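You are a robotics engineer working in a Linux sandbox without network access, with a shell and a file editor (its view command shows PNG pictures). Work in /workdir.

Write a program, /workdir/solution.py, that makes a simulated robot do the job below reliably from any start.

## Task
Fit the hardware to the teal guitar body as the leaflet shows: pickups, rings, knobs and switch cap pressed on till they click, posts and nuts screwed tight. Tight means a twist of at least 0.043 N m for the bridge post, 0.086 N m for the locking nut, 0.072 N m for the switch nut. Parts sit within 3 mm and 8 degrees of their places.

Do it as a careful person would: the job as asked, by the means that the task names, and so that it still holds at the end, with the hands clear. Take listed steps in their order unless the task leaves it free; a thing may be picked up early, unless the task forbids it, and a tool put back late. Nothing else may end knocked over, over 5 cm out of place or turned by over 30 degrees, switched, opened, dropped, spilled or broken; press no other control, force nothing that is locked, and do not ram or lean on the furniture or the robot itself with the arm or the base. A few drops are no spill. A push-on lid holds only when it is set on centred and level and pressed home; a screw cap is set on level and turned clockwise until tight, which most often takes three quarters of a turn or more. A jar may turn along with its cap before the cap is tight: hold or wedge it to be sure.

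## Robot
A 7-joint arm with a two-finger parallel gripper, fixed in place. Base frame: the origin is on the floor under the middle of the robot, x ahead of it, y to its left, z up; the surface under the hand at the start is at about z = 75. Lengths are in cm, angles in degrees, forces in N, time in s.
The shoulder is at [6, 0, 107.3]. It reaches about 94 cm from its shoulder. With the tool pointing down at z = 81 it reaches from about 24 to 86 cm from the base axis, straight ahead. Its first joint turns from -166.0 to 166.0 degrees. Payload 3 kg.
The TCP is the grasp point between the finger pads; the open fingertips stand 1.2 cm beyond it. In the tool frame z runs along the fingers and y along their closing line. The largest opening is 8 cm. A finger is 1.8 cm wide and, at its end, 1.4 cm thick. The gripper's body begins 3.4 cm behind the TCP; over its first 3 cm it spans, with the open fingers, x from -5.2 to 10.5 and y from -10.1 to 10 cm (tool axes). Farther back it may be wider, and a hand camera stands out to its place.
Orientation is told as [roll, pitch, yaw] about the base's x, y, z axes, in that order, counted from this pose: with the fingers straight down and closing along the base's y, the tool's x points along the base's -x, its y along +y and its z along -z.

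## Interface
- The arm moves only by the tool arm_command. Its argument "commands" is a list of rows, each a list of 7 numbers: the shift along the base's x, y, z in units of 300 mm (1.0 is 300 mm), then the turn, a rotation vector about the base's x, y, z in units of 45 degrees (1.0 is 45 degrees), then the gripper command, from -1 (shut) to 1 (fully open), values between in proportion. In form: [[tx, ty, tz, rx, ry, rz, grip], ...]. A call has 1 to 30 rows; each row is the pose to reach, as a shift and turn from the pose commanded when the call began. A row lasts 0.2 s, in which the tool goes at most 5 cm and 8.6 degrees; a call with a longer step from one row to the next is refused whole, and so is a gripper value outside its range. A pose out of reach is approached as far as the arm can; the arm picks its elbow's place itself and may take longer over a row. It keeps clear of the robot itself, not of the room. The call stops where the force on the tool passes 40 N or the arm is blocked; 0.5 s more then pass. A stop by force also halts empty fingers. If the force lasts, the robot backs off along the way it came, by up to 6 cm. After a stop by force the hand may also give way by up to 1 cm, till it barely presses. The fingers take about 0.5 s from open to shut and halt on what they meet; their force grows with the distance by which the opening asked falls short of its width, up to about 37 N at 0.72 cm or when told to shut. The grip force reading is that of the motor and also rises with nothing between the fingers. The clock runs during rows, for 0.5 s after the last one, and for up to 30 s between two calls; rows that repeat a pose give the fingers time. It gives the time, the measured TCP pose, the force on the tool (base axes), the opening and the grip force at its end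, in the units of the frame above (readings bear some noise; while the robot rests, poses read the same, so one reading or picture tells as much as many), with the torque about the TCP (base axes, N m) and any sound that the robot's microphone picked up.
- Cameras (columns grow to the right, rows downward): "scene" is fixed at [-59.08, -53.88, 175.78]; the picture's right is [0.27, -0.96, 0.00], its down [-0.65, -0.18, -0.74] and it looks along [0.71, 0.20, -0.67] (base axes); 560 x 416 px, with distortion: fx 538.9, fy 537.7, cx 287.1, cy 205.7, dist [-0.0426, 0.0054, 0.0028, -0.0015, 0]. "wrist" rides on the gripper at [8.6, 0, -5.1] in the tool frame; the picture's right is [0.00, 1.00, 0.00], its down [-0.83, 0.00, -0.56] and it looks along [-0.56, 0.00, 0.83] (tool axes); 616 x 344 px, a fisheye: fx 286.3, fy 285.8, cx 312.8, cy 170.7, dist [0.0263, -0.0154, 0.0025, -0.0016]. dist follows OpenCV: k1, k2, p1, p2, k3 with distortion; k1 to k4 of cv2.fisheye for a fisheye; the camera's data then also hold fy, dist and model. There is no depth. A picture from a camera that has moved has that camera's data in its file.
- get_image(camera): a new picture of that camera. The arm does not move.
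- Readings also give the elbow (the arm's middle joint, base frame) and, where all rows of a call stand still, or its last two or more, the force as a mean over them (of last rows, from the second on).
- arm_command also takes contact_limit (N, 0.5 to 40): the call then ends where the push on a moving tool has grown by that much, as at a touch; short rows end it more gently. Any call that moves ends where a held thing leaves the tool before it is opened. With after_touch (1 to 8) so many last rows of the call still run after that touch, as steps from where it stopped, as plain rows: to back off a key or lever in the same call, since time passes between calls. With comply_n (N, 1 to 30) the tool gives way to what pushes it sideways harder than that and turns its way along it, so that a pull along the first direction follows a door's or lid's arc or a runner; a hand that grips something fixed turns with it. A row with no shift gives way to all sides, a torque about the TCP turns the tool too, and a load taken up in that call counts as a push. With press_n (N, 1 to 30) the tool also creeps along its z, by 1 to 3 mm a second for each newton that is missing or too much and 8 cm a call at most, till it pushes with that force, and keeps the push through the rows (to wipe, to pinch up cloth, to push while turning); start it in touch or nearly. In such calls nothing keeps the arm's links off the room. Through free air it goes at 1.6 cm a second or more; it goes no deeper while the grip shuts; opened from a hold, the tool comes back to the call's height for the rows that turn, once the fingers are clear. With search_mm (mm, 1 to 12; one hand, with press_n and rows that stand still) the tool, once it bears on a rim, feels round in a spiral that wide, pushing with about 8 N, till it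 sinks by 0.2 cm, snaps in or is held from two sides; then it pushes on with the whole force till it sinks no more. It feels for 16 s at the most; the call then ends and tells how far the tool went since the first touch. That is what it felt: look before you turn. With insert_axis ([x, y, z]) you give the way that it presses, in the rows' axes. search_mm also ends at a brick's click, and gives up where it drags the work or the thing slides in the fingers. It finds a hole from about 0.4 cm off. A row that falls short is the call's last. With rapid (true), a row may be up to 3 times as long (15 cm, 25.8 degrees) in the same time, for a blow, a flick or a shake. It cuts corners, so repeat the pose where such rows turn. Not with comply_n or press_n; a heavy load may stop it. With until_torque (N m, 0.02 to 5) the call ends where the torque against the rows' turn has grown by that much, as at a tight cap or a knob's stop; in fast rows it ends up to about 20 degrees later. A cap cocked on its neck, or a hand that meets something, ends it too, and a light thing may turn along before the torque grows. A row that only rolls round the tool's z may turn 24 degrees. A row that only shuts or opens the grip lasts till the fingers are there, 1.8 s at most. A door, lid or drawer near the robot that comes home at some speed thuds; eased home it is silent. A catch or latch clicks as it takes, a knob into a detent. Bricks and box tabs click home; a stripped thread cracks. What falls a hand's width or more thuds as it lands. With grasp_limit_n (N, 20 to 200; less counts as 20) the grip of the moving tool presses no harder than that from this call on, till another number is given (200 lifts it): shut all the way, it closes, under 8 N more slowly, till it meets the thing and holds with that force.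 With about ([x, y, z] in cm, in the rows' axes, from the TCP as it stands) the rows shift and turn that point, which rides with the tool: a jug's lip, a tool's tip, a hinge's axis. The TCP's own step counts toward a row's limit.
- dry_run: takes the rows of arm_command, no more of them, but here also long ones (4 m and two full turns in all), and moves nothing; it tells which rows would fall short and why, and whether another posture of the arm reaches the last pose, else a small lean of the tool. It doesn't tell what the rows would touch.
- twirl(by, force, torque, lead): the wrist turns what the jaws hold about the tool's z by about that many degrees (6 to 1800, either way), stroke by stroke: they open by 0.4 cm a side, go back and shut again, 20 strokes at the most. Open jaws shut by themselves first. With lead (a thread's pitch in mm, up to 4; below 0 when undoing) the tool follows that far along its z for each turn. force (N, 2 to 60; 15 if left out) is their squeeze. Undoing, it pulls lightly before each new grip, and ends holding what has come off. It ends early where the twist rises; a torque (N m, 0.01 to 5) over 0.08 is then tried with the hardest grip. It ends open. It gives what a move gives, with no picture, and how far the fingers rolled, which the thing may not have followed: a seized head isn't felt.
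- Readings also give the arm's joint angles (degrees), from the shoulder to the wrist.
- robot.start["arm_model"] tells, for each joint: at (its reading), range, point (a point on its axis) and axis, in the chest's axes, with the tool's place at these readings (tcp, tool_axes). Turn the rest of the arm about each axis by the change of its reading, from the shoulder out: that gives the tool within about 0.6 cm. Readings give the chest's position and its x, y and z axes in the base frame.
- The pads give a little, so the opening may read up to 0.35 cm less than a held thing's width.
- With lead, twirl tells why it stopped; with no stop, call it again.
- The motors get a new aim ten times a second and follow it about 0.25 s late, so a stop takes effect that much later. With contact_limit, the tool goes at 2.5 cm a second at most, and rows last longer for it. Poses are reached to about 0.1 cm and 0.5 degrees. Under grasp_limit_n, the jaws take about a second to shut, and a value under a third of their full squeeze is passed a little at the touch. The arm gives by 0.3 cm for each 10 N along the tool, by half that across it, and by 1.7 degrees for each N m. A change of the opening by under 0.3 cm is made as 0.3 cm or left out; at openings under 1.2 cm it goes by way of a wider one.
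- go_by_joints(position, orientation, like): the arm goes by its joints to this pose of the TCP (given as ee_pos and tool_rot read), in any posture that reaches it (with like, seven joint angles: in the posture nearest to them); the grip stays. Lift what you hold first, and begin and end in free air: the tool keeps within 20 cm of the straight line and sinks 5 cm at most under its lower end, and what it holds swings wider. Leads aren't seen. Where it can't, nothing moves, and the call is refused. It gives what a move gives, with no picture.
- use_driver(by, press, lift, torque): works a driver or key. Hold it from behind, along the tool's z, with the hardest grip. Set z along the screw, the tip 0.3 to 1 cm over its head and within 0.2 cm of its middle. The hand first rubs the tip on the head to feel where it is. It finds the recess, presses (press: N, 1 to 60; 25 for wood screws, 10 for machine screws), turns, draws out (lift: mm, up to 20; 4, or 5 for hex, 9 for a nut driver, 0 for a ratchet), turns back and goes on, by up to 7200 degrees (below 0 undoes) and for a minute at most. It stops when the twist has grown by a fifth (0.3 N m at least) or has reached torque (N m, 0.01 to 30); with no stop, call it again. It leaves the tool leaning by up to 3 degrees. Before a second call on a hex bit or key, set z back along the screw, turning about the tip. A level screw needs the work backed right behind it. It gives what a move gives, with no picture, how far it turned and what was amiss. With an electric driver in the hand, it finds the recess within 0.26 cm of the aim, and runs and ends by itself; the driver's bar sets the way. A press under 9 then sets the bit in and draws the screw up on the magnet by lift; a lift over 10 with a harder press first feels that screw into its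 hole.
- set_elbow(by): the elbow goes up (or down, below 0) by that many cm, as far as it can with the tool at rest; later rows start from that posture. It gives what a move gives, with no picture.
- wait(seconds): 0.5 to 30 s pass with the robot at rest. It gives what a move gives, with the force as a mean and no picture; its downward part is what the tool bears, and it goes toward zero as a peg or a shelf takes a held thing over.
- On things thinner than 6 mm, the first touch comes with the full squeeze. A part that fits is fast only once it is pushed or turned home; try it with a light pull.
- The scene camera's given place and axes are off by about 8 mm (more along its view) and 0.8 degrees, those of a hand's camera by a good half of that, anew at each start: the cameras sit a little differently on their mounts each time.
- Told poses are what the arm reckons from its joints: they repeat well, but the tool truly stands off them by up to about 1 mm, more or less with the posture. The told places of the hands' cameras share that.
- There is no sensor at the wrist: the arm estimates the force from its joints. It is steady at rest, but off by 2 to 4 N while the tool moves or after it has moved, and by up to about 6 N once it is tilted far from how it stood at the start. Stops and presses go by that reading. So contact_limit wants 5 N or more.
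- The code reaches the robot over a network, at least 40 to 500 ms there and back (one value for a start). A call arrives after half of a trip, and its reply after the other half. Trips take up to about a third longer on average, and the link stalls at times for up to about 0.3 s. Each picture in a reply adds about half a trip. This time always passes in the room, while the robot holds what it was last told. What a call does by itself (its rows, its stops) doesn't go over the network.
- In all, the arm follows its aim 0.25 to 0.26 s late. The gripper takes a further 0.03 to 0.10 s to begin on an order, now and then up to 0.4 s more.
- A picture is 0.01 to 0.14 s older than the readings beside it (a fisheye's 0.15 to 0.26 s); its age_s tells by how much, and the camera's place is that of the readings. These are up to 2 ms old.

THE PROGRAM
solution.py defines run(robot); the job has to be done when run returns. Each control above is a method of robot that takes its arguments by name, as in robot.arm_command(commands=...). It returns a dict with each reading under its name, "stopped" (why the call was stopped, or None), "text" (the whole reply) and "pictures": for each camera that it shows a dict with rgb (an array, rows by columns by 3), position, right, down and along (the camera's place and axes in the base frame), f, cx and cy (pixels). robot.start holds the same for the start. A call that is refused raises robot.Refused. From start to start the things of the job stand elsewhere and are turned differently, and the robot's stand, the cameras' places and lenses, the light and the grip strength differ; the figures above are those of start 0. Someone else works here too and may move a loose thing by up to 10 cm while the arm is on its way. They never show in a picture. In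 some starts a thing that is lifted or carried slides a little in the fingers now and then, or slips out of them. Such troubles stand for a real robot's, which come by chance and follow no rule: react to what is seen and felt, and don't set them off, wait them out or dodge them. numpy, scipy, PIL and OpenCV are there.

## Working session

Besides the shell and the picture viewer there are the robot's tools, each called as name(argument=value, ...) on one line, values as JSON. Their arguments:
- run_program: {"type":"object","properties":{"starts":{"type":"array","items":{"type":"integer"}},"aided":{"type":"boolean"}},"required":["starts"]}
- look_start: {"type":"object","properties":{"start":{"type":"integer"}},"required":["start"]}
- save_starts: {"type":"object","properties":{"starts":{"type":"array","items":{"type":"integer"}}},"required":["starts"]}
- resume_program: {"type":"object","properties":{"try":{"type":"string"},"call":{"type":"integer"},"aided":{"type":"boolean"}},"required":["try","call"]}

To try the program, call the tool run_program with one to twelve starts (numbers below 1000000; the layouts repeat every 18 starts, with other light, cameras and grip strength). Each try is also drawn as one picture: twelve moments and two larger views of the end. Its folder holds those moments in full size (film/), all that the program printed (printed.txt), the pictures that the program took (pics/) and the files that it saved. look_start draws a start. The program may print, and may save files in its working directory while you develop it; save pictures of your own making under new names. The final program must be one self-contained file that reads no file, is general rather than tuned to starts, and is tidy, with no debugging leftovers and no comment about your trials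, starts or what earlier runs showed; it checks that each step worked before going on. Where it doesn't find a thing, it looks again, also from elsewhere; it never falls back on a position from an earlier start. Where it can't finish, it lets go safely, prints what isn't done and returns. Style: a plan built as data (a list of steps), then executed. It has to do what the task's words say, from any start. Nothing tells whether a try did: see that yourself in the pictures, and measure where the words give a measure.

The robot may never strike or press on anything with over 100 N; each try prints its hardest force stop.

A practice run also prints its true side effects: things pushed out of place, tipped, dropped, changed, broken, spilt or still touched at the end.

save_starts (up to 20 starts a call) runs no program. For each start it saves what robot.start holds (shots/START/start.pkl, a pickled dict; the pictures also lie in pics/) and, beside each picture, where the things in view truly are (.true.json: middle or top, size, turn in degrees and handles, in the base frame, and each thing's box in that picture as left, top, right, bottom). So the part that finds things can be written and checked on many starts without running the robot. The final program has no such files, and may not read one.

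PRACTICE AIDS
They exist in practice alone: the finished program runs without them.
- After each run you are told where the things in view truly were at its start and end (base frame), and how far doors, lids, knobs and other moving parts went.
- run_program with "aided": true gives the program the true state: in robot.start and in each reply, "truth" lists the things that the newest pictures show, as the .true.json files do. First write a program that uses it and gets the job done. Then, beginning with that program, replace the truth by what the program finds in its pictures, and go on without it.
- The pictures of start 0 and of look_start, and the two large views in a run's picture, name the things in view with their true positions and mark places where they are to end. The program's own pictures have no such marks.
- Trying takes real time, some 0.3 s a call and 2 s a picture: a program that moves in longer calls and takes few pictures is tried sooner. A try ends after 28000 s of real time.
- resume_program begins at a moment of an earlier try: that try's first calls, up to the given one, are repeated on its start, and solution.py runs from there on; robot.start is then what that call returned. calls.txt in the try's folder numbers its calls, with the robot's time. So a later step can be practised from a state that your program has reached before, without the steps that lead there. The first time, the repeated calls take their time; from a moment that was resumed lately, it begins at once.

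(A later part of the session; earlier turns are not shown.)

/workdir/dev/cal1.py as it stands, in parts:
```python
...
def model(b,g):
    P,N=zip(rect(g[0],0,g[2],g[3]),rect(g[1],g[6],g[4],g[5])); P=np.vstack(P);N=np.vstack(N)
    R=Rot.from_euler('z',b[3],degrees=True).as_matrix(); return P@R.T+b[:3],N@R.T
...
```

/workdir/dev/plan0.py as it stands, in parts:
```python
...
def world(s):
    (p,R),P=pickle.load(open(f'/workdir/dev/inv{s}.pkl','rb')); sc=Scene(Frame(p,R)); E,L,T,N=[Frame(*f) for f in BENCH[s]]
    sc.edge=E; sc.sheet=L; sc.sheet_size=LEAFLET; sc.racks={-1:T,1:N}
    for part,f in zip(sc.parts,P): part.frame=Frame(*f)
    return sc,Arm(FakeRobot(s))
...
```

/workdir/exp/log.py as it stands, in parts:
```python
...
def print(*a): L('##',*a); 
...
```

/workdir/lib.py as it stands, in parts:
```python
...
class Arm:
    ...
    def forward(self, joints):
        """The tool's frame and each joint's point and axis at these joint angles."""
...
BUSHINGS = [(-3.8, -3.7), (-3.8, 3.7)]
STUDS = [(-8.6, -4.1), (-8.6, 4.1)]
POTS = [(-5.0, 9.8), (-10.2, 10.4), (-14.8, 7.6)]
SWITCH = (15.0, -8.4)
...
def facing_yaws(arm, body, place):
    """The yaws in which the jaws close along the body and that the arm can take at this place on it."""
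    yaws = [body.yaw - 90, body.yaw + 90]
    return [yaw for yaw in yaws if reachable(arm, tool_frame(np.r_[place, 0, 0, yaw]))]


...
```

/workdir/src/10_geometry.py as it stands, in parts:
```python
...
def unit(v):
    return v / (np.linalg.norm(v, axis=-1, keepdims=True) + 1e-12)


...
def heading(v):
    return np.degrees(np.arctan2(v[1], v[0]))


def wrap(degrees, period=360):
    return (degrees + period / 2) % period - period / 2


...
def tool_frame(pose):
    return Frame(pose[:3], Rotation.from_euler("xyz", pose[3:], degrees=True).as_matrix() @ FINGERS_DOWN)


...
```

```bash
cd /workdir; cut -c1-190 runs/017_start0/log.txt | head -150
```

```text
    20   calibration 5 views 328 z 79.14 yaw 45.48
    28     #16 contact_limit=5 [5.89 6.82 1.28] F [-1.  0.  6.] w 0.0 stopped in row 11: TOUCH was asked; the commanded pose now l
    29     #17 contact_limit=5 [5.9  6.82 1.28] F [-0. -1.  2.] w 0.0 stopped in row 3: TOUCH was asked; the commanded pose now li
    29    touch True tips 0.08 
    65   calibration 8 views 519 z 79.22 yaw 44.75
    65   stock e0 [35. -1. -3.] 6 views; sought 7 missing ['knob', 'knob', 'knob', 'tailpiece', 'bridge', 'locking nut', 'locking nut', 'bridge post', 'bridge post']
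    65   stock e1 [-34.  -1.  -3.] 6 views; sought 9 missing []
    65 set up: body [ 38.21 -22.08  79.22] yaw 44.7 r39 mount [-0.04 -0.43 -0.21] [-0.32  0.13  0.83] cpu 49
    65 FIT bridge post (-3.8, -3.7) call 45 cpu 49
   106   close e2 bridge post at [-31.3   1.3  -2. ] r44 tilt 0 TRUE tilt 0 err [ 0.2 -0.   0.1] q 0.79
   106   grasp pitch 0 roll 0 w 1.8 open 3.2 part in tool [0.  0.  0.5]
   122    width 1.67
   122   grasp pitch 0 roll 0 w 1.8 open 3.2 part in tool [0.  0.  0.5]
   134    width 1.67
   140   track [ 0.01 -0.05] 0.03 yaw -90 n 72 held true-est [-0.19 -0.   -0.05] tilt 3
   148     #79 contact_limit=5 [5.89 6.9  1.45] F [-0. -1.  3.] w 1.67 stopped in row 8: TOUCH was asked; the commanded pose now li
   149     #80 contact_limit=5 [5.9  6.89 1.45] F [ 0. -1.  3.] w 1.67 stopped in row 3: TOUCH was asked; the commanded pose now li
   149    touch True tips 0.25 foot -0.03
   149   gauge dz -0.03
   159     #87 contact_limit=5 [-3.76 -3.62  2.03] F [1. 1. 2.] w 1.67 stopped in row 6: TOUCH was asked; the commanded pose now li
   160     #88 contact_limit=5 [-3.75 -3.61  2.03] F [1. 1. 3.] w 1.67 stopped in row 3: TOUCH was asked; the commanded pose now li
   160    touch True tips 0.83 foot 0.58
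   166     #89 press_n=5,search_mm=3 [-3.81 -3.44  1.83] F [0. 1. 7.] w 1.67 the tool went since the first touch: [-0.15, 0.09, -0.17] stopped in row 3: it sank and bears again, or is held f
   167     #90 contact_limit=5 [-3.81 -3.44  1.83] F [ 1. -0.  2.] w 1.67 stopped in row 2: TOUCH was asked; the commanded pose now li
   168     #91 contact_limit=5 [-3.81 -3.44  1.83] F [ 1. -0.  3.] w 1.67 stopped in row 3: TOUCH was asked; the commanded pose now li
   168    touch True tips 0.63 foot 0.38
   168   entered h 0.38 off [-0.01  0.17]
   216     #92 by=720,force=15,lead=0.5,torque=0.085 [-3.8  -3.49  1.62] F [-0.  0.  1.] w 2.81 fingers rolled: 720.0 
   263     #93 by=720,force=15,lead=0.5,torque=0.085 [-3.81 -3.53  1.43] F [-0. -0.  0.] w 2.81 fingers rolled: 720.0 
   274     #94 by=720,force=15,lead=0.5,torque=0.085 [-3.81 -3.54  1.42] F [-1.  0.  0.] w 2.79 fingers rolled: 2.0 the twist at the wrist rose to the torque asked for
   280     #98 contact_limit=5 [-3.81 -3.54  3.3 ] F [-0. -0.  2.] w 0.0 stopped in row 8: TOUCH was asked; the commanded pose now li
   282     #99 contact_limit=5 [-3.81 -3.54  3.3 ] F [-0. -0.  3.] w 0.0 stopped in row 4: TOUCH was asked; the commanded pose now li
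   282    touch True tips 2.10 
   284 ## fitted: bridge post
   284 FIT bridge post (-3.8, 3.7) call 100 cpu 50
   295   close e3 bridge post at [-27.3  -9.6  -2. ] r52 tilt 0 TRUE tilt 0 err [ 0.2 -0.1  0.2] q 0.84
   295   grasp pitch 0 roll 0 w 1.8 open 3.2 part in tool [-0.11  0.    0.44]
   316    width 1.66
   318   set down at [-34.8   1.7  -1.7] r45 pitch 0 tilt 0
   328     #126 contact_limit=5 [-34.86   1.77  -1.52] F [-0.  0.  1.] w 1.66 stopped in row 9: TOUCH was asked; the commanded pose now li
   330     #127 contact_limit=5 [-34.86   1.77  -1.52] F [0. 0. 1.] w 1.66 stopped in row 3: TOUCH was asked; the commanded pose now li
   330    touch True tips -2.72 foot -2.98
   346   close e4 bridge post at [-34.8   1.5  -2. ] r46 tilt 0 TRUE tilt 0 err [0.1 0.  0.1] q 0.83
   346   grasp pitch 0 roll 0 w 1.8 open 3.2 part in tool [0.  0.  0.5]
   361    width 1.67
   361   grasp pitch 0 roll 0 w 1.8 open 3.2 part in tool [0.  0.  0.5]
   376    width 1.66
   382   track [0.01 0.05] -0.06 yaw -90 n 86 held true-est [-0.12  0.02 -0.1 ] tilt 5
   388     #166 contact_limit=5 [5.9  6.84 1.47] F [0. 1. 0.] w 1.66 stopped in row 9: TOUCH was asked; the commanded pose now li
   390     #167 contact_limit=5 [5.89 6.83 1.47] F [0. 0. 1.] w 1.66 stopped in row 2: TOUCH was asked; the commanded pose now li
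   390    touch True tips 0.27 foot -0.05
   390   gauge dz -0.05
   398     #174 contact_limit=5 [-3.85  3.77  1.92] F [-0.  0.  2.] w 1.66 stopped in row 8: TOUCH was asked; the commanded pose now li
   399     #175 contact_limit=5 [-3.85  3.76  1.92] F [0. 1. 2.] w 1.66 stopped in row 3: TOUCH was asked; the commanded pose now li
   399    touch True tips 0.72 foot 0.45
   399   entered h 0.45 off [-0.05  0.05]
   447     #176 by=720,force=15,lead=0.5,torque=0.085 [-3.83  3.8   1.8 ] F [ 1. -0. -1.] w 2.77 fingers rolled: 720.0 
   494     #177 by=720,force=15,lead=0.5,torque=0.085 [-3.84  3.78  1.69] F [1. 1. 3.] w 2.77 fingers rolled: 720.0 
   505     #178 by=720,force=15,lead=0.5,torque=0.085 [-3.84  3.78  1.69] F [-1.  1.  1.] w 2.77 fingers rolled: 2.0 the twist at the wrist rose to the torque asked for
   511     #182 contact_limit=5 [-3.82  3.77  3.29] F [-0.  0.  1.] w 0.0 stopped in row 8: TOUCH was asked; the commanded pose now li
   512     #183 contact_limit=5 [-3.84  3.77  3.29] F [-1.  0.  1.] w 0.0 stopped in row 2: TOUCH was asked; the commanded pose now li
   512    touch True tips 2.09 
   514 ## fitted: bridge post
   514 FIT tailpiece (-8.6, 0) call 184 cpu 52
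   526   close e5 tailpiece at [-41.3 -11.3  -2.5] r60 tilt 0 TRUE tilt 0 err [ 0.2 -0.1  0.1] q 0.77
   526   grasp pitch 0 roll 0 w 1.8 open 3.2 part in tool [0.   0.   0.95]
   543    width 1.75
   550   track [-0.03 -0.02] 0.01 yaw -90 n 70 held true-est [ 0.08 -0.05 -0.01] tilt 1
   561     #212 contact_limit=5 [-8.6   0.    1.88] F [-1. -0.  3.] w 1.75 stopped in row 19: TOUCH was asked; the commanded pose now l
   562     #213 contact_limit=5 [-8.6   0.01  1.88] F [-0.  0.  0.] w 1.75 stopped in row 3: TOUCH was asked; the commanded pose now li
   562    touch True tips 0.68 foot 0.37
   562   entered h 0.40 off [-0.   -0.02]
   568     #217 contact_limit=5 [-8.59  0.01  2.7 ] F [0. 2. 2.] w 0.0 stopped in row 7: TOUCH was asked; the commanded pose now li
   570     #218 contact_limit=5 [-8.59  0.01  2.7 ] F [0. 2. 2.] w 0.0 stopped in row 3: TOUCH was asked; the commanded pose now li
   570    touch True tips 1.50 
   571 ## fitted: tailpiece
   571 FIT locking nut (-8.6, -4.1) call 219 cpu 53
   583   close e6 locking nut at [-32.9  11.8  -2.5] r36 tilt 0 TRUE tilt 0 err [ 0.2 -0.   0. ] q 0.85
   583   grasp pitch 0 roll 0 w 1.6 open 3.0 part in tool [0.  0.  0.9]
   598    width 1.49
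   598   grasp pitch 0 roll 0 w 1.6 open 3.0 part in tool [0.  0.  0.9]
   615    width 1.49
   620   track [-0.01  0.02] 0.00 yaw -90 n 74 held true-est [ 0.08 -0.02 -0.06] tilt 0
   629     #259 contact_limit=5 [5.87 6.76 1.41] F [ 1. -0.  1.] w 1.49 stopped in row 9: TOUCH was asked; the commanded pose now li
   630     #260 contact_limit=5 [5.87 6.76 1.41] F [ 1. -0.  1.] w 1.49 stopped in row 3: TOUCH was asked; the commanded pose now li
   630    touch True tips 0.21 foot -0.05
   630   gauge dz -0.05
   640     #267 contact_limit=5 [-8.6  -4.07  3.48] F [-0.  0.  0.] w 1.49 stopped in row 7: TOUCH was asked; the commanded pose now li
   641     #268 contact_limit=5 [-8.6  -4.07  3.48] F [0. 0. 1.] w 1.49 stopped in row 3: TOUCH was asked; the commanded pose now li
   641    touch True tips 2.28 foot 2.07
   641   entered h 2.07 off [-0.    0.05]
   688     #269 by=720,force=15,lead=0.9,torque=0.12 [-8.57 -4.07  3.28] F [-0. -0.  0.] w 2.52 fingers rolled: 720.0 
   736     #270 by=720,force=15,lead=0.9,torque=0.12 [-8.58 -4.02  3.11] F [-1. -0.  1.] w 2.52 fingers rolled: 720.0 
   783     #271 by=720,force=15,lead=0.9,torque=0.12 [-8.59 -4.03  3.  ] F [ 1. -1.  0.] w 2.5 fingers rolled: 720.0 
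   799     #272 by=720,force=15,lead=0.9,torque=0.12 [-8.59 -4.02  2.97] F [-1.  0.  1.] w 2.5 fingers rolled: 91.0 the twist at the wrist rose to the torque asked for
   805     #276 contact_limit=5 [-8.6  -3.96  3.89] F [-0.  1.  2.] w 0.0 stopped in row 8: TOUCH was asked; the commanded pose now li
   807     #277 contact_limit=5 [-8.58 -4.    3.88] F [-1.  1.  1.] w 0.0 stopped in row 3: TOUCH was asked; the commanded pose now li
   807    touch True tips 2.68 
   808 ## fitted: locking nut
   808 FIT locking nut (-8.6, 4.1) call 278 cpu 54
   820   close e7 locking nut at [-38.4  12.3  -2.5] r40 tilt 0 TRUE tilt 0 err [ 0.1 -0.  -0. ] q 0.85
   820   grasp pitch 0 roll 0 w 1.6 open 3.0 part in tool [0.  0.  0.9]
   835    width 1.49
   835   grasp pitch 0 roll 0 w 1.6 open 3.0 part in tool [0.  0.  0.9]
   851    width 1.49
   857   track [0.03 0.06] -0.07 yaw -90 n 86 held true-est [-0.02  0.01 -0.16] tilt 0
   865     #318 contact_limit=5 [5.99 6.84 1.35] F [0. 0. 0.] w 1.49 stopped in row 9: TOUCH was asked; the commanded pose now li
   867     #319 contact_limit=5 [5.99 6.84 1.35] F [0. 1. 1.] w 1.49 stopped in row 3: TOUCH was asked; the commanded pose now li
   867    touch True tips 0.15 foot -0.13
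   867   gauge dz -0.13
   876     #326 contact_limit=5 [-8.6   4.13  3.42] F [ 0. -0.  1.] w 1.49 stopped in row 7: TOUCH was asked; the commanded pose now li
   877     #327 contact_limit=5 [-8.59  4.12  3.42] F [1. 1. 1.] w 1.49 stopped in row 3: TOUCH was asked; the commanded pose now li
   877    touch True tips 2.22 foot 2.07
   877   entered h 2.07 off [0.01 0.02]
   924     #328 by=720,force=15,lead=0.9,torque=0.12 [-8.6   4.13  3.31] F [ 0. -2.  1.] w 2.52 fingers rolled: 720.0 
   971     #329 by=720,force=15,lead=0.9,torque=0.12 [-8.58  4.19  3.06] F [0. 0. 1.] w 2.52 fingers rolled: 720.0 
   988     #330 by=720,force=15,lead=0.9,torque=0.12 [-8.71  4.74  3.07] F [ 1. -2.  1.] w 1.51 fingers rolled: 256.0 the force on the tool passed its limit at 40 N (the readings
   988 ##   trouble: the force on the tool passed its limit at 40 N (the readings are from after the stop); the commanded pose is now the measured one
   991 FIT locking nut (-8.6, 4.1) call 332 cpu 54
  1009   stock e8 [-9.  5.  3.] 6 views; sought [('locking nut', True)] missing []
  1021   close e9 locking nut at [-8.6  4.6  1.9] r33 tilt 0 TRUE tilt 0 err [ 0.1 -0.  -0.2] q 0.69
  1021   grasp pitch 0 roll 0 w 1.6 open 2.3 part in tool [0.  0.  0.9]
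  1035    width 1.51
  1035   grasp pitch 0 roll 0 w 1.6 open 2.3 part in tool [0.  0.  0.9]
  1051    width 1.51
  1052     #374 contact_limit=8 [-8.5   4.63  2.86] F [-2.  4.  5.] w 1.51 stopped in row 2: TOUCH was asked; the commanded pose now li
  1053     #375 contact_limit=8 [-8.5   4.63  2.86] F [0. 1. 3.] w 1.51 stopped in row 2: TOUCH was asked; the commanded pose now li
  1053 ##   trouble: the locking nut does not come free
  1055     #377 contact_limit=8 [-8.49  4.64  2.85] F [-1.  4.  4.] w 1.51 stopped in row 2: TOUCH was asked; the commanded pose now li
  1059 FIT locking nut (-8.6, 4.1) call 379 cpu 57
  1075   stock e10 [-8.  5.  3.] 6 views; sought [('locking nut', True)] missing []
  1098   close e12 locking nut at [-8.6  4.7  2. ] r33 tilt 0 TRUE tilt 0 err [ 0.1 -0.  -0.2] q 0.88
  1098   grasp pitch 0 roll 0 w 1.6 open 3.0 part in tool [ 0.   -0.    0.86]
  1112    width 1.51
  1114     #412 contact_limit=8 [-8.59  4.84  2.84] F [-2.  6.  4.] w 1.51 stopped in row 2: TOUCH was asked; the commanded pose now li
  1114     #413 contact_limit=8 [-8.63  4.77  2.83] F [-1.  2.  2.] w 1.51 stopped in row 2: TOUCH was asked; the commanded pose now li
  1114 ##   trouble: the locking nut does not come free
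  1117     #415 contact_limit=8 [-8.61  4.79  2.79] F [-1.  3.  2.] w 1.51 stopped in row 2: TOUCH was asked; the commanded pose now li
  1120 FIT locking nut (-8.6, 4.1) call 417 cpu 62
  1136   stock e13 [-9.  5.  3.] 6 views; sought [('locking nut', True)] missing []
  1148   close e14 locking nut at [-8.5  4.8  1.9] r33 tilt 0 TRUE tilt 0 err [ 0.   0.1 -0.2] q 0.68
  1148   grasp pitch 0 roll 0 w 1.6 open 3.0 part in tool [0.   0.   0.86]
  1166    width 1.51
  1167     #447 contact_limit=8 [-8.42  4.98  2.88] F [-3.  8.  6.] w 1.51 stopped in row 2: TOUCH was asked; the commanded pose now li
  1168     #448 contact_limit=8 [-8.46  4.92  2.82] F [-0. -1.  0.] w 1.51 stopped in row 2: TOUCH was asked; the commanded pose now li
  1168 ##   trouble: the locking nut does not come free
  1170     #450 contact_limit=8 [-8.46  4.92  2.82] F [-1.  1.  1.] w 1.51 stopped in row 2: TOUCH was asked; the commanded pose now li
  1174 FIT locking nut (-8.6, 4.1) call 452 cpu 66
  1189   stock e15 [-8.  5.  3.] 6 views; sought [('locking nut', True)] missing []
  1202   close e16 locking nut at [-8.5  4.9  2. ] r33 tilt 0 TRUE tilt 0 err [ 0.  -0.  -0.2] q 0.77
```

```bash
cd /workdir; cat > dev/lg.sh <<'E'
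#!/bin/bash
# lg.sh run start [from] [to]
grep -v "contact_limit=5 " /workdir/runs/$(printf %03d $1)_start$2/log.txt | sed 's/stopped in row [0-9]*: //; s/ was asked.*//; s/the tool went since the first touch/went/; s/it sank and bears again.*/sank/; s/the twist at the wrist.*/TIGHT/; s/(the readings.*//; s/  */ /g; s/by=720,force=15,//; s/fingers rolled: //' | awk -v a=${3:-0} -v b=${4:-99999} '$1+0>=a && $1+0<=b' | cut -c1-150
E
chmod +x dev/lg.sh; dev/lg.sh 17 6 0 1750 | grep -v "grasp pitch 0 roll 0\| width\|gauge"
```

```text
 15 calibration 5 views 332 z 79.23 yaw 133.48
 24 touch True tips 0.03 
 54 calibration 8 views 504 z 79.26 yaw 134.94
 54 stock e0 [35. -2. -3.] 6 views; sought 7 missing ['knob', 'knob', 'knob', 'tailpiece', 'bridge', 'locking nut', 'locking nut', 'bridge post', 'bri
 54 stock e1 [-33. -3. -3.] 6 views; sought 9 missing []
 54 set up: body [39.81 41.81 79.26] yaw 134.9 r53 mount [ 0.22 -0.53 0.8 ] [-0.26 0.14 0.06] cpu 49
 54 FIT bridge post (-3.8, -3.7) call 45 cpu 49
 94 close e2 bridge post at [-40.4 8.2 -2. ] r57 tilt 0 TRUE tilt 0 err [0.1 0.1 0.1] q 0.78
 125 ## trouble: the bridge post was not between the fingers as expected
 128 FIT bridge post (-3.8, -3.7) call 76 cpu 50
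 151 close e4 bridge post at [-43.3 8.3 -3.5] r58 tilt 125 TRUE tilt 125 err [0.1 0.1 0.1] q 0.77
 151 grasp pitch -24 roll 0 w 1.8 open 3.2 part in tool [-0.08 -0. 0.98]
 168 touch True tips -3.92 
 171 set down at [-45.5 11.2 -2.6] r58 pitch 52 tilt 49
 186 touch True tips -3.71 foot -4.14
 213 close e6 bridge post at [-45.2 10.8 -3.3] r58 tilt 37 TRUE tilt 36 err [0.1 0.1 0. ] q 0.85
 213 grasp pitch 36 roll -0 w 1.8 open 3.2 part in tool [-0.54 -0. 0.5 ]
 230 touch True tips -3.89 
 234 set down at [-44.6 12.1 -2.7] r56 pitch 0 tilt 1
 246 touch True tips -4.03 foot -4.24
 273 close e8 bridge post at [-44.7 12.3 -3.3] r56 tilt 37 TRUE tilt 37 err [0.1 0.1 0.1] q 0.88
 273 grasp pitch 36 roll -0 w 1.8 open 3.2 part in tool [-0.54 -0. 0.5 ]
 290 touch True tips -3.90 
 294 set down at [-45.6 12.1 -2.7] r57 pitch 0 tilt 1
 307 touch True tips -3.97 foot -4.30
 322 close e9 bridge post at [-46.1 11.7 -3.2] r58 tilt 0 TRUE tilt 0 err [0.1 0.1 0.1] q 0.83
 358 track [ 0.04 -0.01] 0.11 yaw -90 n 88 held true-est [ 0.02 -0.01 0.05] tilt 1
 365 touch True tips 0.21 foot -0.06
 375 touch True tips 0.59 foot 0.38
 375 entered h 0.38 off [-0.02 -0.04]
 422 #239 lead=0.5,torque=0.085 [-3.77 -3.6 1.66] F [ 3. 1. -2.] w 2.7 720.0 
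 470 #240 lead=0.5,torque=0.085 [-3.8 -3.53 1.46] F [ 3. 3. -1.] w 2.79 720.0 
 482 #241 lead=0.5,torque=0.085 [-3.8 -3.55 1.46] F [ 3. 1. -3.] w 2.79 3.0 TIGHT
 489 touch True tips 2.09 
 491 ## fitted: bridge post
 491 FIT bridge post (-3.8, 3.7) call 247 cpu 56
 502 close e10 bridge post at [-24.9 -2.9 -2.1] r59 tilt 0 TRUE tilt 0 err [0. 0.1 0.1] q 0.90
 536 track [0.05 0.04] 0.01 yaw -90 n 87 held true-est [-0.07 -0.04 0.02] tilt 2
 545 touch True tips 0.22 foot -0.05
 554 touch True tips 0.78 foot 0.56
 557 #297 press_n=5,search_mm=3 [-3.91 4.01 1.76] F [2. 1. 4.] w 1.68 went: [-0.16, -0.31, -0.21] the force on the tool passed its limit at 
 557 ## trouble: the force on the tool passed its limit at 40 N 
 560 set down at [-30.1 5.8 -1.7] r53 pitch 0 tilt 0
 570 touch True tips -2.69 foot -2.91
 576 FIT bridge post (-3.8, 3.7) call 311 cpu 56
 588 close e11 bridge post at [-30.1 5.6 -2.1] r53 tilt 0 TRUE tilt 0 err [0.1 0.1 0.1] q 0.81
 622 track [0.01 0.05] 0.12 yaw -90 n 60 held true-est [-0.17 -0.01 0.03] tilt 4
 632 touch True tips 0.21 foot -0.06
 639 touch True tips 0.76 foot 0.55
 647 #360 press_n=5,search_mm=3 [-3.97 4. 1.77] F [2. 2. 5.] w 1.68 went: [-0.07, -0.38, -0.16] sank
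 650 touch True tips 0.57 foot 0.36
 650 entered h 0.36 off [-0.17 0.27]
 698 #363 lead=0.5,torque=0.085 [-3.97 3.94 1.56] F [2. 2. 1.] w 2.7 720.0 
 753 #364 lead=0.5,torque=0.085 [-4.01 3.94 1.42] F [ 2. 1. -1.] w 2.79 683.0 TIGHT
 760 touch True tips 2.07 
 762 ## fitted: bridge post
 762 FIT tailpiece (-8.6, 0) call 370 cpu 57
 775 close e12 tailpiece at [-41.7 -15.3 -2.5] r77 tilt 0 TRUE tilt 0 err [0. 0.1 0.1] q 0.81
 799 track [-0.17 0.14] -0.18 yaw -90 n 79 held true-est [ 0.14 -0.08 0.04] tilt 0
 809 touch True tips 0.88 foot 0.57
 809 entered h 0.58 off [0.01 0. ]
 816 touch True tips 1.49 
 818 ## fitted: tailpiece
 818 FIT locking nut (-8.6, -4.1) call 407 cpu 58
 830 close e13 locking nut at [-30.8 -13.8 -2.6] r71 tilt 0 TRUE tilt 0 err [ 0.1 0.1 -0. ] q 0.74
 830 grasp pitch -0 roll 0 w 1.6 open 3.0 part in tool [ 0. -0. 0.86]
 844 touch True tips -3.03 
 847 set down at [-28.9 2.6 -1.6] r55 pitch 0 tilt 0
 850 #429 [-29.46 -7.34 2.39] F [3. 2. 1.] w 0.0 the held thing left the tool; the commanded pose is now the 
 850 ## trouble: the held thing left the tool; the commanded pose is now the measured one
 854 FIT locking nut (-8.6, -4.1) call 432 cpu 60
 868 stock e14 [-29. -7. 2.] 6 views; sought [('locking nut', True)] missing []
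 897 close e16 locking nut at [-32.4 -9.8 -2.3] r68 tilt 90 TRUE tilt 90 err [ 0.2 0.1 -0.1] q 0.69
 897 grasp pitch 0 roll -0 w 1.2 open 2.6 part in tool [-0. -0. 0.72]
 913 ## trouble: the locking nut was not between the fingers as expected
 916 FIT locking nut (-8.6, -4.1) call 472 cpu 67
 942 close e18 locking nut at [-32.3 -9.7 -2.3] r68 tilt 90 TRUE tilt 90 err [ 0.1 0. -0. ] q 0.84
 942 grasp pitch -28 roll 0 w 1.6 open 3.0 part in tool [-0.24 -0. 1.1 ]
 956 touch False tips -2.74 
 959 set down at [-29.6 3.5 -1.5] r55 pitch 52 tilt 10
 974 touch True tips -2.70 foot -3.12
 1002 close e20 locking nut at [-29.3 3.5 -2.5] r55 tilt 180 TRUE tilt 180 err [0. 0.1 0.1] q 0.97
 1002 grasp pitch -28 roll -0 w 1.6 open 3.0 part in tool [-0.13 -0. 1.2 ]
 1019 touch True tips -2.75 
 1022 set down at [-29.8 3.5 -1.4] r55 pitch 52 tilt 100
 1037 touch True tips -2.58 foot -3.11
 1064 close e22 locking nut at [-29.1 2.4 -2.3] r56 tilt 90 TRUE tilt 90 err [0.1 0.1 0. ] q 0.81
 1064 grasp pitch 0 roll -0 w 1.6 open 3.0 part in tool [-0. 0. 0.72]
 1079 set down at [-28.9 3.6 -1.6] r54 pitch 0 tilt 90
 1091 touch True tips -2.81 foot -3.12
 1118 close e24 locking nut at [-29. 3.5 -2.3] r54 tilt 90 TRUE tilt 90 err [ 0. 0.1 -0. ] q 0.89
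 1118 grasp pitch -28 roll 0 w 1.6 open 3.0 part in tool [-0.24 -0. 1.1 ]
 1134 set down at [-29.6 3.5 -1.5] r55 pitch 52 tilt 10
 1150 touch True tips -2.69 foot -3.04
 1165 close e25 locking nut at [-28.9 3.4 -2.6] r55 tilt 0 TRUE tilt 0 err [ 0.1 0.1 -0. ] q 0.78
 1200 track [ 0.01 -0.04] 0.01 yaw -90 n 88 held true-est [ 0.01 -0.05 -0.08] tilt 0
 1209 touch True tips 0.13 foot -0.19
 1219 touch True tips 2.25 foot 2.12
 1219 entered h 2.12 off [-0.05 -0. ]
 1267 #674 lead=0.9,torque=0.12 [-8.61 -4. 3.23] F [ 2. 1. -2.] w 2.52 720.0 
 1315 #675 lead=0.9,torque=0.12 [-8.66 -3.99 2.98] F [ 1. 3. -2.] w 2.52 720.0 
 1364 #676 lead=0.9,torque=0.12 [-8.65 -4.02 2.8 ] F [ 4. 2. -0.] w 2.52 720.0 
 1376 #677 lead=0.9,torque=0.12 [-8.67 -4.03 2.79] F [ 3. 3. -2.] w 2.52 2.0 TIGHT
 1383 touch True tips 2.70 
 1384 ## fitted: locking nut
 1384 FIT locking nut (-8.6, 4.1) call 683 cpu 75
 1399 close e26 locking nut at [-25.5 -13.8 -2.6] r70 tilt 0 TRUE tilt 0 err [ 0.1 0.1 -0. ] q 0.72
 1436 track [-0.01 0. ] 0.03 yaw -90 n 87 held true-est [-0.04 -0.02 -0.05] tilt 0
 1444 touch True tips 0.18 foot -0.16
 1454 touch True tips 2.27 foot 2.09
 1454 entered h 2.09 off [0. 0.05]
 1502 #736 lead=0.9,torque=0.12 [-8.62 4.23 3.28] F [ 1. 2. -0.] w 2.52 720.0 
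 1551 #737 lead=0.9,torque=0.12 [-8.62 4.21 3.12] F [1. 2. 0.] w 2.52 720.0 
 1599 #738 lead=0.9,torque=0.12 [-8.62 4.31 2.95] F [ 2. 3. -2.] w 2.52 720.0 
 1621 #739 lead=0.9,torque=0.12 [-8.62 4.3 2.97] F [ 4. 2. -0.] w 2.52 61.0 TIGHT
 1629 touch True tips 2.67 
 1630 ## fitted: locking nut
 1630 FIT bridge (-3.8, 0) call 745 cpu 76
 1643 close e27 bridge at [-38.4 -8.5 -2.4] r69 tilt 0 TRUE tilt 0 err [0.1 0.1 0.1] q 0.70
 1664 track [-0.05 0.05] -0.11 yaw -90 n 84 held true-est [ 0.05 -0.05 0.08] tilt 0
 1675 touch True tips 2.10 foot 1.88
 1694 #777 press_n=5,search_mm=3 [-3.99 0.34 2.44] F [3. 2. 3.] w 1.2 went: [-0.07, -0.35, 0.0] 
 1696 touch True tips 1.23 foot 1.01
 1696 entered h 1.02 off [-0.19 0.35]
 1704 touch True tips 2.33 
 1705 ## fitted: bridge
 1705 FIT chrome pickup (10.8, 0) call 785 cpu 77
 1717 close e28 chrome pickup at [ 28.8 -14.4 -1.9] r75 tilt 0 TRUE tilt 0 err [0. 0.1 0.1] q 0.77
 1742 track [-0.2 0.25] -0.36 yaw -90 n 75 held true-est [ 0.03 -0.07 0.1 ] tilt 0
```

```bash
cd /workdir; dev/lg.sh 17 13 | grep -v " width\|gauge\|touch\|lead=" | head -70; sed -n '45,66p' runs/017_start0/calls.txt | tr '\n' ';'
```

```text
 19 calibration 5 views 400 z 79.17 yaw 90.13
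 74 calibration 8 views 600 z 79.25 yaw 89.98
 74 stock e0 [35. -3. -3.] 6 views; sought 7 missing ['knob', 'knob', 'knob', 'tailpiece', 'bridge', 'locking nut', 'locking nut', 'bridge post', 'bri
 74 stock e1 [-32. -1. -3.] 6 views; sought 9 missing []
 74 set up: body [52.59 16.29 79.25] yaw 90.0 r49 mount [-0.11 -0.45 -0.29] [-0.59 -0.16 -0.52] cpu 49
 74 FIT bridge post (-3.8, -3.7) call 45 cpu 49
 125 close e3 bridge post at [-36.9 15.7 -3.5] r37 tilt 125 TRUE tilt 125 err [-0.1 -0.1 0. ] q 0.80
 125 grasp pitch 52 roll -0 w 1.8 open 3.2 part in tool [-0.5 -0. 0.99]
 145 set down at [-47.7 12.3 -2.5] r46 pitch -24 tilt 49
 194 close e5 bridge post at [-47.1 12.1 -3.3] r46 tilt 37 TRUE tilt 37 err [-0. -0.1 0.1] q 0.84
 194 grasp pitch 36 roll -0 w 1.8 open 3.2 part in tool [-0.54 -0. 0.5 ]
 217 set down at [-46.7 11.2 -2.7] r46 pitch 0 tilt 1
 246 close e6 bridge post at [-47. 10.8 -3.2] r47 tilt 0 TRUE tilt 0 err [-0.1 -0.1 0. ] q 0.82
 246 grasp pitch 0 roll 0 w 1.8 open 3.2 part in tool [0. 0. 0.5]
 261 grasp pitch 0 roll 0 w 1.8 open 3.2 part in tool [0. 0. 0.5]
 284 track [-0.02 0.04] 0.04 yaw -90 n 77 held true-est [0.01 0.05 0.53] tilt 2
 303 entered h 0.39 off [0.06 0.06]
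 423 ## fitted: bridge post
 423 FIT bridge post (-3.8, 3.7) call 176 cpu 53
 446 close e8 bridge post at [-23.3 3.4 -3.2] r43 tilt 37 TRUE tilt 46 err [ 0. -0.1 0.1] q 0.67
 446 grasp pitch -4 roll 0 w 1.8 open 3.2 part in tool [-0.54 -0. 0.62]
 466 set down at [-31.7 3.6 -1.3] r45 pitch 32 tilt 1
 492 close e9 bridge post at [-32. 3.7 -2.1] r45 tilt 0 TRUE tilt 0 err [-0.1 -0. 0.1] q 0.78
 492 grasp pitch 0 roll 0 w 1.8 open 3.2 part in tool [0. 0. 0.5]
 508 grasp pitch 0 roll 0 w 1.8 open 3.2 part in tool [0. 0. 0.5]
 527 track [-0.11 0.01] -0.13 yaw -90 n 87 held true-est [ 0.02 0.08 -0.03] tilt 3
 547 entered h 0.39 off [0.07 0.01]
 661 ## fitted: bridge post
 661 FIT tailpiece (-8.6, 0) call 267 cpu 55
 672 close e10 tailpiece at [-37.6 -8.5 -2.5] r59 tilt 0 TRUE tilt 0 err [-0. -0.1 0. ] q 0.81
 672 grasp pitch 0 roll 0 w 1.8 open 3.2 part in tool [0. 0. 0.95]
 694 track [-0.11 0.03] 0.10 yaw -90 n 87 held true-est [0.01 0.02 0.02] tilt 0
 712 #296 press_n=5,search_mm=3 [-8.45 0.03 1.84] F [-1. 1. 1.] w 1.75 went: [-0.05, 0.12, -0.02] sank
 715 entered h 0.35 off [ 0.15 -0. ]
 724 ## fitted: tailpiece
 724 FIT locking nut (-8.6, -4.1) call 304 cpu 56
 736 close e11 locking nut at [-22.9 -4.4 -3.7] r51 tilt 0 TRUE tilt 0 err [ 0. -0.1 -0. ] q 0.83
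 736 grasp pitch 0 roll 0 w 1.6 open 3.0 part in tool [-0.34 0. 0.86]
 762 set down at [-33.6 0. -1.6] r49 pitch 0 tilt 0
 790 close e12 locking nut at [-33.5 -0.2 -2.6] r49 tilt 0 TRUE tilt 0 err [-0.1 -0.1 -0. ] q 0.79
 790 grasp pitch 0 roll 0 w 1.6 open 3.0 part in tool [0. 0. 0.9]
 805 grasp pitch 0 roll 0 w 1.6 open 3.0 part in tool [0. 0. 0.9]
 825 track [-0.03 0.01] -0.06 yaw -90 n 87 held true-est [-0.03 0.01 -0.01] tilt 0
 845 entered h 2.12 off [ 0.07 -0.04]
 1021 ## fitted: locking nut
 1021 FIT locking nut (-8.6, 4.1) call 395 cpu 58
 1033 close e13 locking nut at [-41.4 3.7 -3.7] r49 tilt 0 TRUE tilt 0 err [-0. -0.1 -0. ] q 0.84
 1033 grasp pitch 0 roll 0 w 1.6 open 3.0 part in tool [-0.34 -0. 0.86]
 1054 set down at [-44.5 1.9 -2.7] r52 pitch 0 tilt 0
 1083 close e14 locking nut at [-44.9 1.7 -3.7] r53 tilt 0 TRUE tilt 0 err [-0. -0. -0.] q 0.85
 1083 grasp pitch 0 roll 0 w 1.6 open 3.0 part in tool [0. 0. 0.9]
 1099 grasp pitch 0 roll 0 w 1.6 open 3.0 part in tool [0. 0. 0.9]
 1118 track [-0.03 -0.01] -0.21 yaw -90 n 88 held true-est [-0.15 0. -0.02] tilt 0
 1142 #476 press_n=5,search_mm=3 [-8.58 4.14 3.6 ] F [ 0. -2. 3.] w 1.49 went: [-0.05, 0.03, 0.0] sank
 1145 #479 contact_limit=8 [-8.58 4.19 3.62] F [ 1. 0. -1.] w 1.49 TOUCH
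 1148 track [-0.08 0.12] -0.06 yaw -90 n 86 held true-est [0.03 0.03 0.1 ] tilt 0
 1167 entered h 2.09 off [0. 0.01]
 1354 ## fitted: locking nut
 1354 FIT bridge (-3.8, 0) call 507 cpu 60
 1386 close e16 bridge at [-20.9 -15.5 -3.6] r62 tilt 180 TRUE tilt 180 err [-0.1 -0.1 0.1] q 0.74
 1386 Traceback (most recent call last):
 File "solution.py", line 1984, in run
 try: _run(Spy(robot))
 ~~~~^^^^^^^^^^^^
 File "solution.py", line 1890, in run
 fitter.persist(functools.partial(fitter.fit, to_do[0], fitter.choose(to_do[0])), 7)
 ~~~~~~~~~~~~~~^^^^^^^^^^^^^^^^^^^^^^^^^^^^^^^^^^^^^^^^^^^^^^^^^^^^^^^^^^^^^^^^^^^^^
 File "solution.py", line 1752, in persist
 return action()
 File "solution.py", line 1913, in new
45 65.0 s get_image;46 98.4 s go_by_joints;47 98.5 s get_image;48 102.2 s go_by_joints;49 102.4 s get_image;50 106.2 s go_by_joints;51 106.3 s get_image;52 108.0 s arm_command;53 110.5 s go_by_joints;54 111.4 s arm_command;55 112.5 s arm_command;56 113.6 s arm_command;57 114.6 s arm_command;58 117.7 s arm_command;59 118.8 s arm_command;60 119.8 s arm_command;61 120.9 s arm_command;62 122.1 s arm_command;63 123.4 s arm_command;64 124.7 s arm_command;65 127.7 s go_by_joints;66 128.5 s arm_command;
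```

```bash
cd /workdir; dev/lg.sh 17 6 90 130;  dev/lg.sh 17 6 1742 1830; dev/lg.sh 17 13 1118 1168 | grep touch; python3 - <<'E'
import sys; sys.path.insert(0,'dev')
from plan0 import *
for s in range(18):
    sc,arm=world(s)
    P=BUSHINGS+STUDS+[SWITCH]+POTS+[(1,0),(10.8,0)]
    print(s,[int(np.linalg.norm((sc.body((*p,0))-arm.shoulder)[:2])) for p in P],[len(facing_yaws(arm,sc.body,sc.body((*p,2)))) for p in P], round(wrap(sc.body.yaw-90-heading(sc.body.p-arm.shoulder))), round(heading(sc.body.p-arm.shoulder)))
E
```

```text
 94 close e2 bridge post at [-40.4 8.2 -2. ] r57 tilt 0 TRUE tilt 0 err [0.1 0.1 0.1] q 0.78
 94 grasp pitch 0 roll 0 w 1.8 open 3.2 part in tool [0. 0. 0.5]
 107 width 1.68
 107 grasp pitch 0 roll 0 w 1.8 open 3.2 part in tool [0. 0. 0.5]
 125 ## trouble: the bridge post was not between the fingers as expected
 128 FIT bridge post (-3.8, -3.7) call 76 cpu 50
 1742 track [-0.2 0.25] -0.36 yaw -90 n 75 held true-est [ 0.03 -0.07 0.1 ] tilt 0
 1752 touch True tips 0.78 foot -0.61
 1752 entered h -0.59 off [-0.01 0.01]
 1753 #816 press_n=12,comply_n=2 [10.83 0.05 1.67] F [-1. -2. 8.] w 3.75 
 1754 #817 press_n=17,comply_n=2 [10.81 0.07 1.67] F [-1. -0. 14.] w 3.75 
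 1756 #818 press_n=21,comply_n=2 [10.83 0.1 1.58] F [-0. -1. 17.] w 3.75 heard: snap 
 1757 #819 press_n=25,comply_n=2 [10.83 0.1 1.57] F [ 0. -3. 23.] w 3.75 
 1758 #820 press_n=29,comply_n=2 [10.83 0.1 1.57] F [-0. -3. 27.] w 3.75 
 1760 #822 [10.76 0.21 1.23] F [1. 2. 2.] w 4.26 the force on the tool passed its limit at 
 1760 ## trouble: the force on the tool passed its limit at 40 N 
 1763 FIT chrome pickup (10.8, 0) call 824 cpu 79
 1773 close e29 chrome pickup at [10.8 -0. 0.1] r55 tilt 0 TRUE tilt 0 err [0. 0.1 0.1] q 0.91
 1773 grasp pitch 0 roll 0 w 3.8 open 5.2 part in tool [0. 0. 1.45]
 1789 width 3.75
 1790 #840 contact_limit=8 [10.81 0.03 1.57] F [1. 0. 0.] w 3.75 TOUCH
 1791 #841 contact_limit=8 [10.81 0.03 1.57] F [2. 2. 0.] w 3.75 TOUCH
 1791 ## trouble: the chrome pickup does not come free
 1793 #843 contact_limit=8 [10.81 0.03 1.57] F [2. 2. 0.] w 3.75 TOUCH
 1796 FIT chrome pickup (10.8, 0) call 845 cpu 81
 1811 stock e30 [11. 0. 2.] 6 views; sought [('chrome pickup', True)] missing []
 1825 close e31 chrome pickup at [10.8 0. 0.2] r55 tilt 0 TRUE tilt 0 err [0.1 0.1 0.1] q 0.94
 1825 grasp pitch 0 roll 0 w 3.8 open 5.2 part in tool [0. 0. 1.45]
 1128 touch True tips 0.22 foot -0.10
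 1138 touch True tips 2.40 foot 2.17
 1144 touch True tips 2.40 foot 2.17
 1157 touch True tips 0.32 foot 0.09
 1167 touch True tips 2.41 foot 2.08
0 [42, 34, 42, 34, 51, 28, 28, 31, 39, 42] [1, 1, 1, 1, 2, 1, 1, 1, 1, 2] -11 -34
1 [60, 52, 60, 52, 68, 46, 46, 49, 57, 59] [2, 2, 2, 2, 2, 1, 1, 1, 2, 2] -7 7
2 [52, 45, 52, 44, 62, 39, 37, 41, 49, 52] [2, 2, 2, 1, 2, 1, 1, 1, 2, 2] -12 57
3 [55, 48, 55, 47, 65, 42, 41, 44, 52, 56] [2, 2, 2, 1, 2, 1, 1, 1, 2, 2] -12 12
4 [50, 42, 50, 42, 58, 36, 36, 39, 47, 49] [2, 1, 1, 1, 2, 1, 1, 1, 2, 2] -8 8
5 [41, 33, 40, 32, 52, 27, 26, 29, 38, 42] [1, 1, 1, 1, 2, 1, 0, 1, 2, 2] -17 17
6 [57, 49, 57, 49, 65, 43, 43, 46, 53, 55] [2, 2, 2, 1, 2, 1, 1, 1, 2, 2] -6 51
7 [51, 43, 50, 42, 61, 37, 36, 39, 48, 51] [2, 2, 2, 1, 2, 1, 1, 1, 2, 2] -14 14
8 [40, 33, 42, 34, 46, 28, 29, 34, 36, 37] [1, 1, 1, 1, 2, 1, 1, 1, 1, 1] 6 -5
9 [45, 38, 45, 37, 54, 31, 31, 35, 42, 45] [1, 1, 1, 1, 2, 1, 1, 1, 1, 2] -9 9
10 [45, 38, 45, 37, 56, 32, 31, 34, 43, 47] [2, 1, 1, 1, 2, 1, 1, 1, 2, 2] -15 15
11 [52, 44, 52, 44, 60, 38, 38, 41, 49, 51] [2, 1, 2, 1, 2, 1, 1, 1, 2, 2] -8 -37
12 [52, 44, 52, 44, 60, 38, 38, 41, 48, 51] [2, 1, 1, 1, 2, 1, 1, 1, 2, 2] -7 52
13 [51, 44, 51, 43, 63, 38, 36, 38, 49, 53] [2, 2, 2, 1, 2, 1, 1, 1, 2, 2] -19 19
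14 [40, 33, 40, 32, 49, 26, 26, 30, 37, 40] [1, 1, 1, 1, 2, 1, 0, 1, 1, 2] -10 10
15 [45, 38, 45, 37, 56, 32, 31, 34, 43, 47] [2, 1, 1, 1, 2, 1, 1, 1, 2, 2] -16 15
16 [50, 43, 50, 42, 61, 37, 36, 39, 48, 51] [2, 2, 2, 1, 2, 1, 1, 1, 2, 2] -14 14
17 [45, 38, 45, 37, 56, 32, 31, 34, 43, 47] [2, 1, 1, 1, 2, 1, 1, 1, 2, 2] -16 15
```

```bash
cd /workdir; python3 - <<'E'
import sys; sys.path.insert(0,'dev')
from plan0 import *
sc,arm=world(0); print(arm.model['range'].T, arm.model['at'])
def ik(pose,swing):
    goal=tool_frame(pose); away=(goal(-20.7*Z)-arm.shoulder)*[1,1,0]; left=np.cross(Z,unit(away))
    joints=[heading(away),25,0,130,0,30,heading(away)-pose[5]]+np.sign(swing)*min(abs(swing),18)*np.array([6,0,-5,0,4,0,-3.])
    for _ in range(45):
        tool,points,axes=arm.forward(joints)
        e=np.r_[goal.p-tool.p,30*cv2.Rodrigues(goal.R@tool.R.T)[0].ravel(),swing-(points[3]-arm.shoulder)@left]
        el=np.cross(axes,points[3]-points)@left*(np.arange(7)<3); J=np.c_[np.cross(axes,tool.p-points),30*axes,el].T
        st=np.degrees(J.T@np.linalg.solve(J@J.T+np.eye(7),e)); joints+=st*min(1,30/abs(st).max())
    return joints.round(0),round(np.linalg.norm(e),2)
for r in (26,30,33,36,40):
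    for sw in (0,6,14,22): print(r,sw,*ik(np.array([6+r,0,82,0,0,0.]),sw))
E
```

```text
[[-164.  -99. -164.    6. -164.  -33. -209.]
 [ 164.   99.  164.  174.  164.  179.  119.]] [ -1.44 -29.79   0.03 143.18   0.02  66.53  -1.46]
26 0 [ -0.  -8.   0. 180.  -0.   7.  -0.] 0.0
26 6 [ 137.   10. -121.  177.   47.   12.  -30.] 0.0
26 14 [118.  23. -95. 174.  71.  24. -46.] 0.0
26 22 [116.  40. -88. 172.  83.  40. -52.] 0.0
30 0 [ -0.  -3.   0. 173.  -0.   9.  -0.] 0.0
30 6 [109.   8. -97. 171.  40.  13. -27.] 0.0
30 14 [104.  22. -85. 167.  65.  24. -45.] 0.0
30 22 [106.  39. -84. 166.  79.  39. -52.] 0.0
33 0 [  0.   1.  -0. 168.  -0.  11.  -0.] 0.0
33 6 [ 85.   8. -76. 166.  35.  14. -25.] 0.0
33 14 [ 94.  22. -78. 163.  62.  25. -43.] 0.0
33 22 [ 99.  39. -80. 161.  76.  40. -51.] 0.0
36 0 [ -0.   4.  -0. 163.  -0.  13.  -0.] 0.0
36 6 [ 67.  10. -59. 161.  32.  16. -23.] 0.0
36 14 [ 85.  23. -72. 158.  58.  26. -41.] 0.0
36 22 [ 93.  40. -77. 156.  74.  41. -50.] 0.0
40 0 [ -0.   8.  -0. 156.  -0.  16.  -0.] 0.0
40 6 [ 50.  13. -44. 154.  28.  18. -20.] 0.0
40 14 [ 74.  25. -64. 151.  54.  28. -38.] 0.0
40 22 [ 85.  42. -73. 149.  71.  42. -48.] 0.0
```

View /workdir/runs/017_start0/film.png

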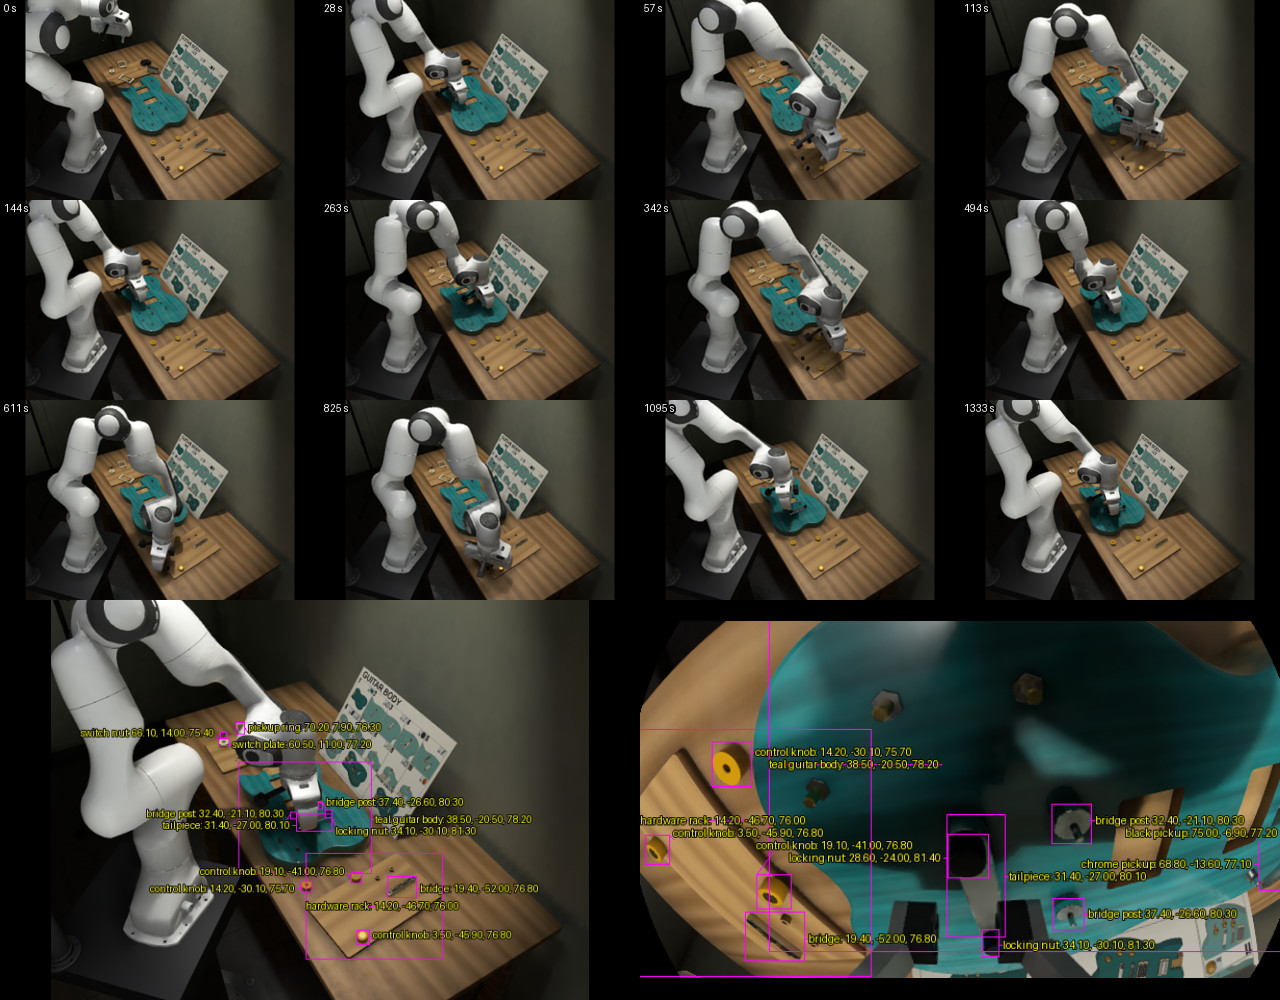

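```bash
cd /workdir; cat > dev/ik1.py <<'E'
from plan0 import *
sc,arm=world(0)
def ik(pose,swing):
    goal=tool_frame(pose); away=(goal(-20.7*Z)-arm.shoulder)*[1,1,0]; left=np.cross(Z,unit(away))
    joints=[heading(away),25,0,130,0,30,heading(away)-pose[5]]+np.sign(swing)*min(abs(swing),18)*np.array([6,0,-5,0,4,0,-3.])
    for _ in range(45):
        tool,points,axes=arm.forward(joints)
        e=np.r_[goal.p-tool.p,30*cv2.Rodrigues(goal.R@tool.R.T)[0].ravel(),swing-(points[3]-arm.shoulder)@left]
        el=np.cross(axes,points[3]-points)@left*(np.arange(7)<3); J=np.c_[np.cross(axes,tool.p-points),30*axes,el].T
        st=np.degrees(J.T@np.linalg.solve(J@J.T+np.eye(7),e)); joints+=st*min(1,30/abs(st).max())
    return joints.round(0),round(np.linalg.norm(e),2),points[3].round(0),points[4].round(0)
for r in (24,25.5):
  for z in (81,86):
    for sw in (22,26,29,31): print(r,z,sw,*ik(np.array([6+r,0,z,0,0,0.]),sw))
for s in (5,14):
    sc,arm=world(s); print([np.linalg.norm((sc.body((*p,0))-arm.shoulder)[:2]).round(1) for p in POTS],[heading(sc.body((*p,0))-arm.shoulder).round() for p in POTS])
E
cd dev; python3 ik1.py
```

```text
24 81 22 [118.  39. -85. 175.  88.  39. -54.] 0.0 [  4.  22. 131.] [ 25.   7. 102.]
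24 81 26 [119.  51. -83. 175.  93.  51. -54.] 0.0 [  1.  26. 126.] [ 25.   7. 102.]
24 81 29 [122.  64. -80. 175.  97.  64. -53.] 0.0 [ -2.  29. 120.] [ 25.   7. 102.]
24 81 31 [124.  78. -77. 175. 102.  77. -51.] 0.9 [ -6.  30. 106.] [ 25.   6. 102.]
24 86 22 [ 134.   51. -105.  179.   74.   51.  -44.] 0.0 [ -4.  22. 129.] [ 24.   6. 107.]
24 86 26 [131.  62. -99. 178.  80.  63. -47.] 0.0 [ -6.  26. 123.] [ 24.   6. 107.]
24 86 29 [129.  77. -93. 177.  87.  77. -48.] 0.0 [ -7.  29. 115.] [ 24.   7. 107.]
24 86 31 [128.  81. -92. 177.  88.  81. -49.] 1.35 [ -7.  30. 103.] [ 24.   6. 107.]
25.5 81 22 [113.  39. -84. 172.  86.  39. -54.] 0.0 [  5.  22. 131.] [ 26.   7. 102.]
25.5 81 26 [115.  50. -82. 172.  91.  49. -54.] 0.0 [  3.  26. 127.] [ 26.   7. 102.]
25.5 81 29 [117.  62. -81. 172.  95.  61. -54.] 0.0 [  0.  29. 121.] [ 26.   7. 102.]
25.5 81 31 [121.  79. -77. 173. 101.  78. -52.] 0.0 [ -3.  31. 111.] [ 26.   7. 102.]
25.5 86 22 [ 130.   48. -104.  176.   72.   49.  -45.] 0.0 [ -2.  22. 130.] [ 25.   6. 107.]
25.5 86 26 [127.  59. -98. 175.  79.  60. -47.] 0.0 [ -3.  26. 125.] [ 26.   6. 107.]
25.5 86 29 [125.  71. -94. 175.  84.  72. -49.] 0.0 [ -4.  29. 118.] [ 26.   7. 107.]
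25.5 86 31 [124.  92. -88. 174.  93.  92. -50.] 0.34 [ -5.  31. 110.] [ 26.   7. 107.]
[np.float64(27.6), np.float64(26.3), np.float64(29.2)] [np.float64(14.0), np.float64(3.0), np.float64(-6.0)]
[np.float64(26.9), np.float64(26.6), np.float64(30.3)] [np.float64(3.0), np.float64(-8.0), np.float64(-16.0)]
```

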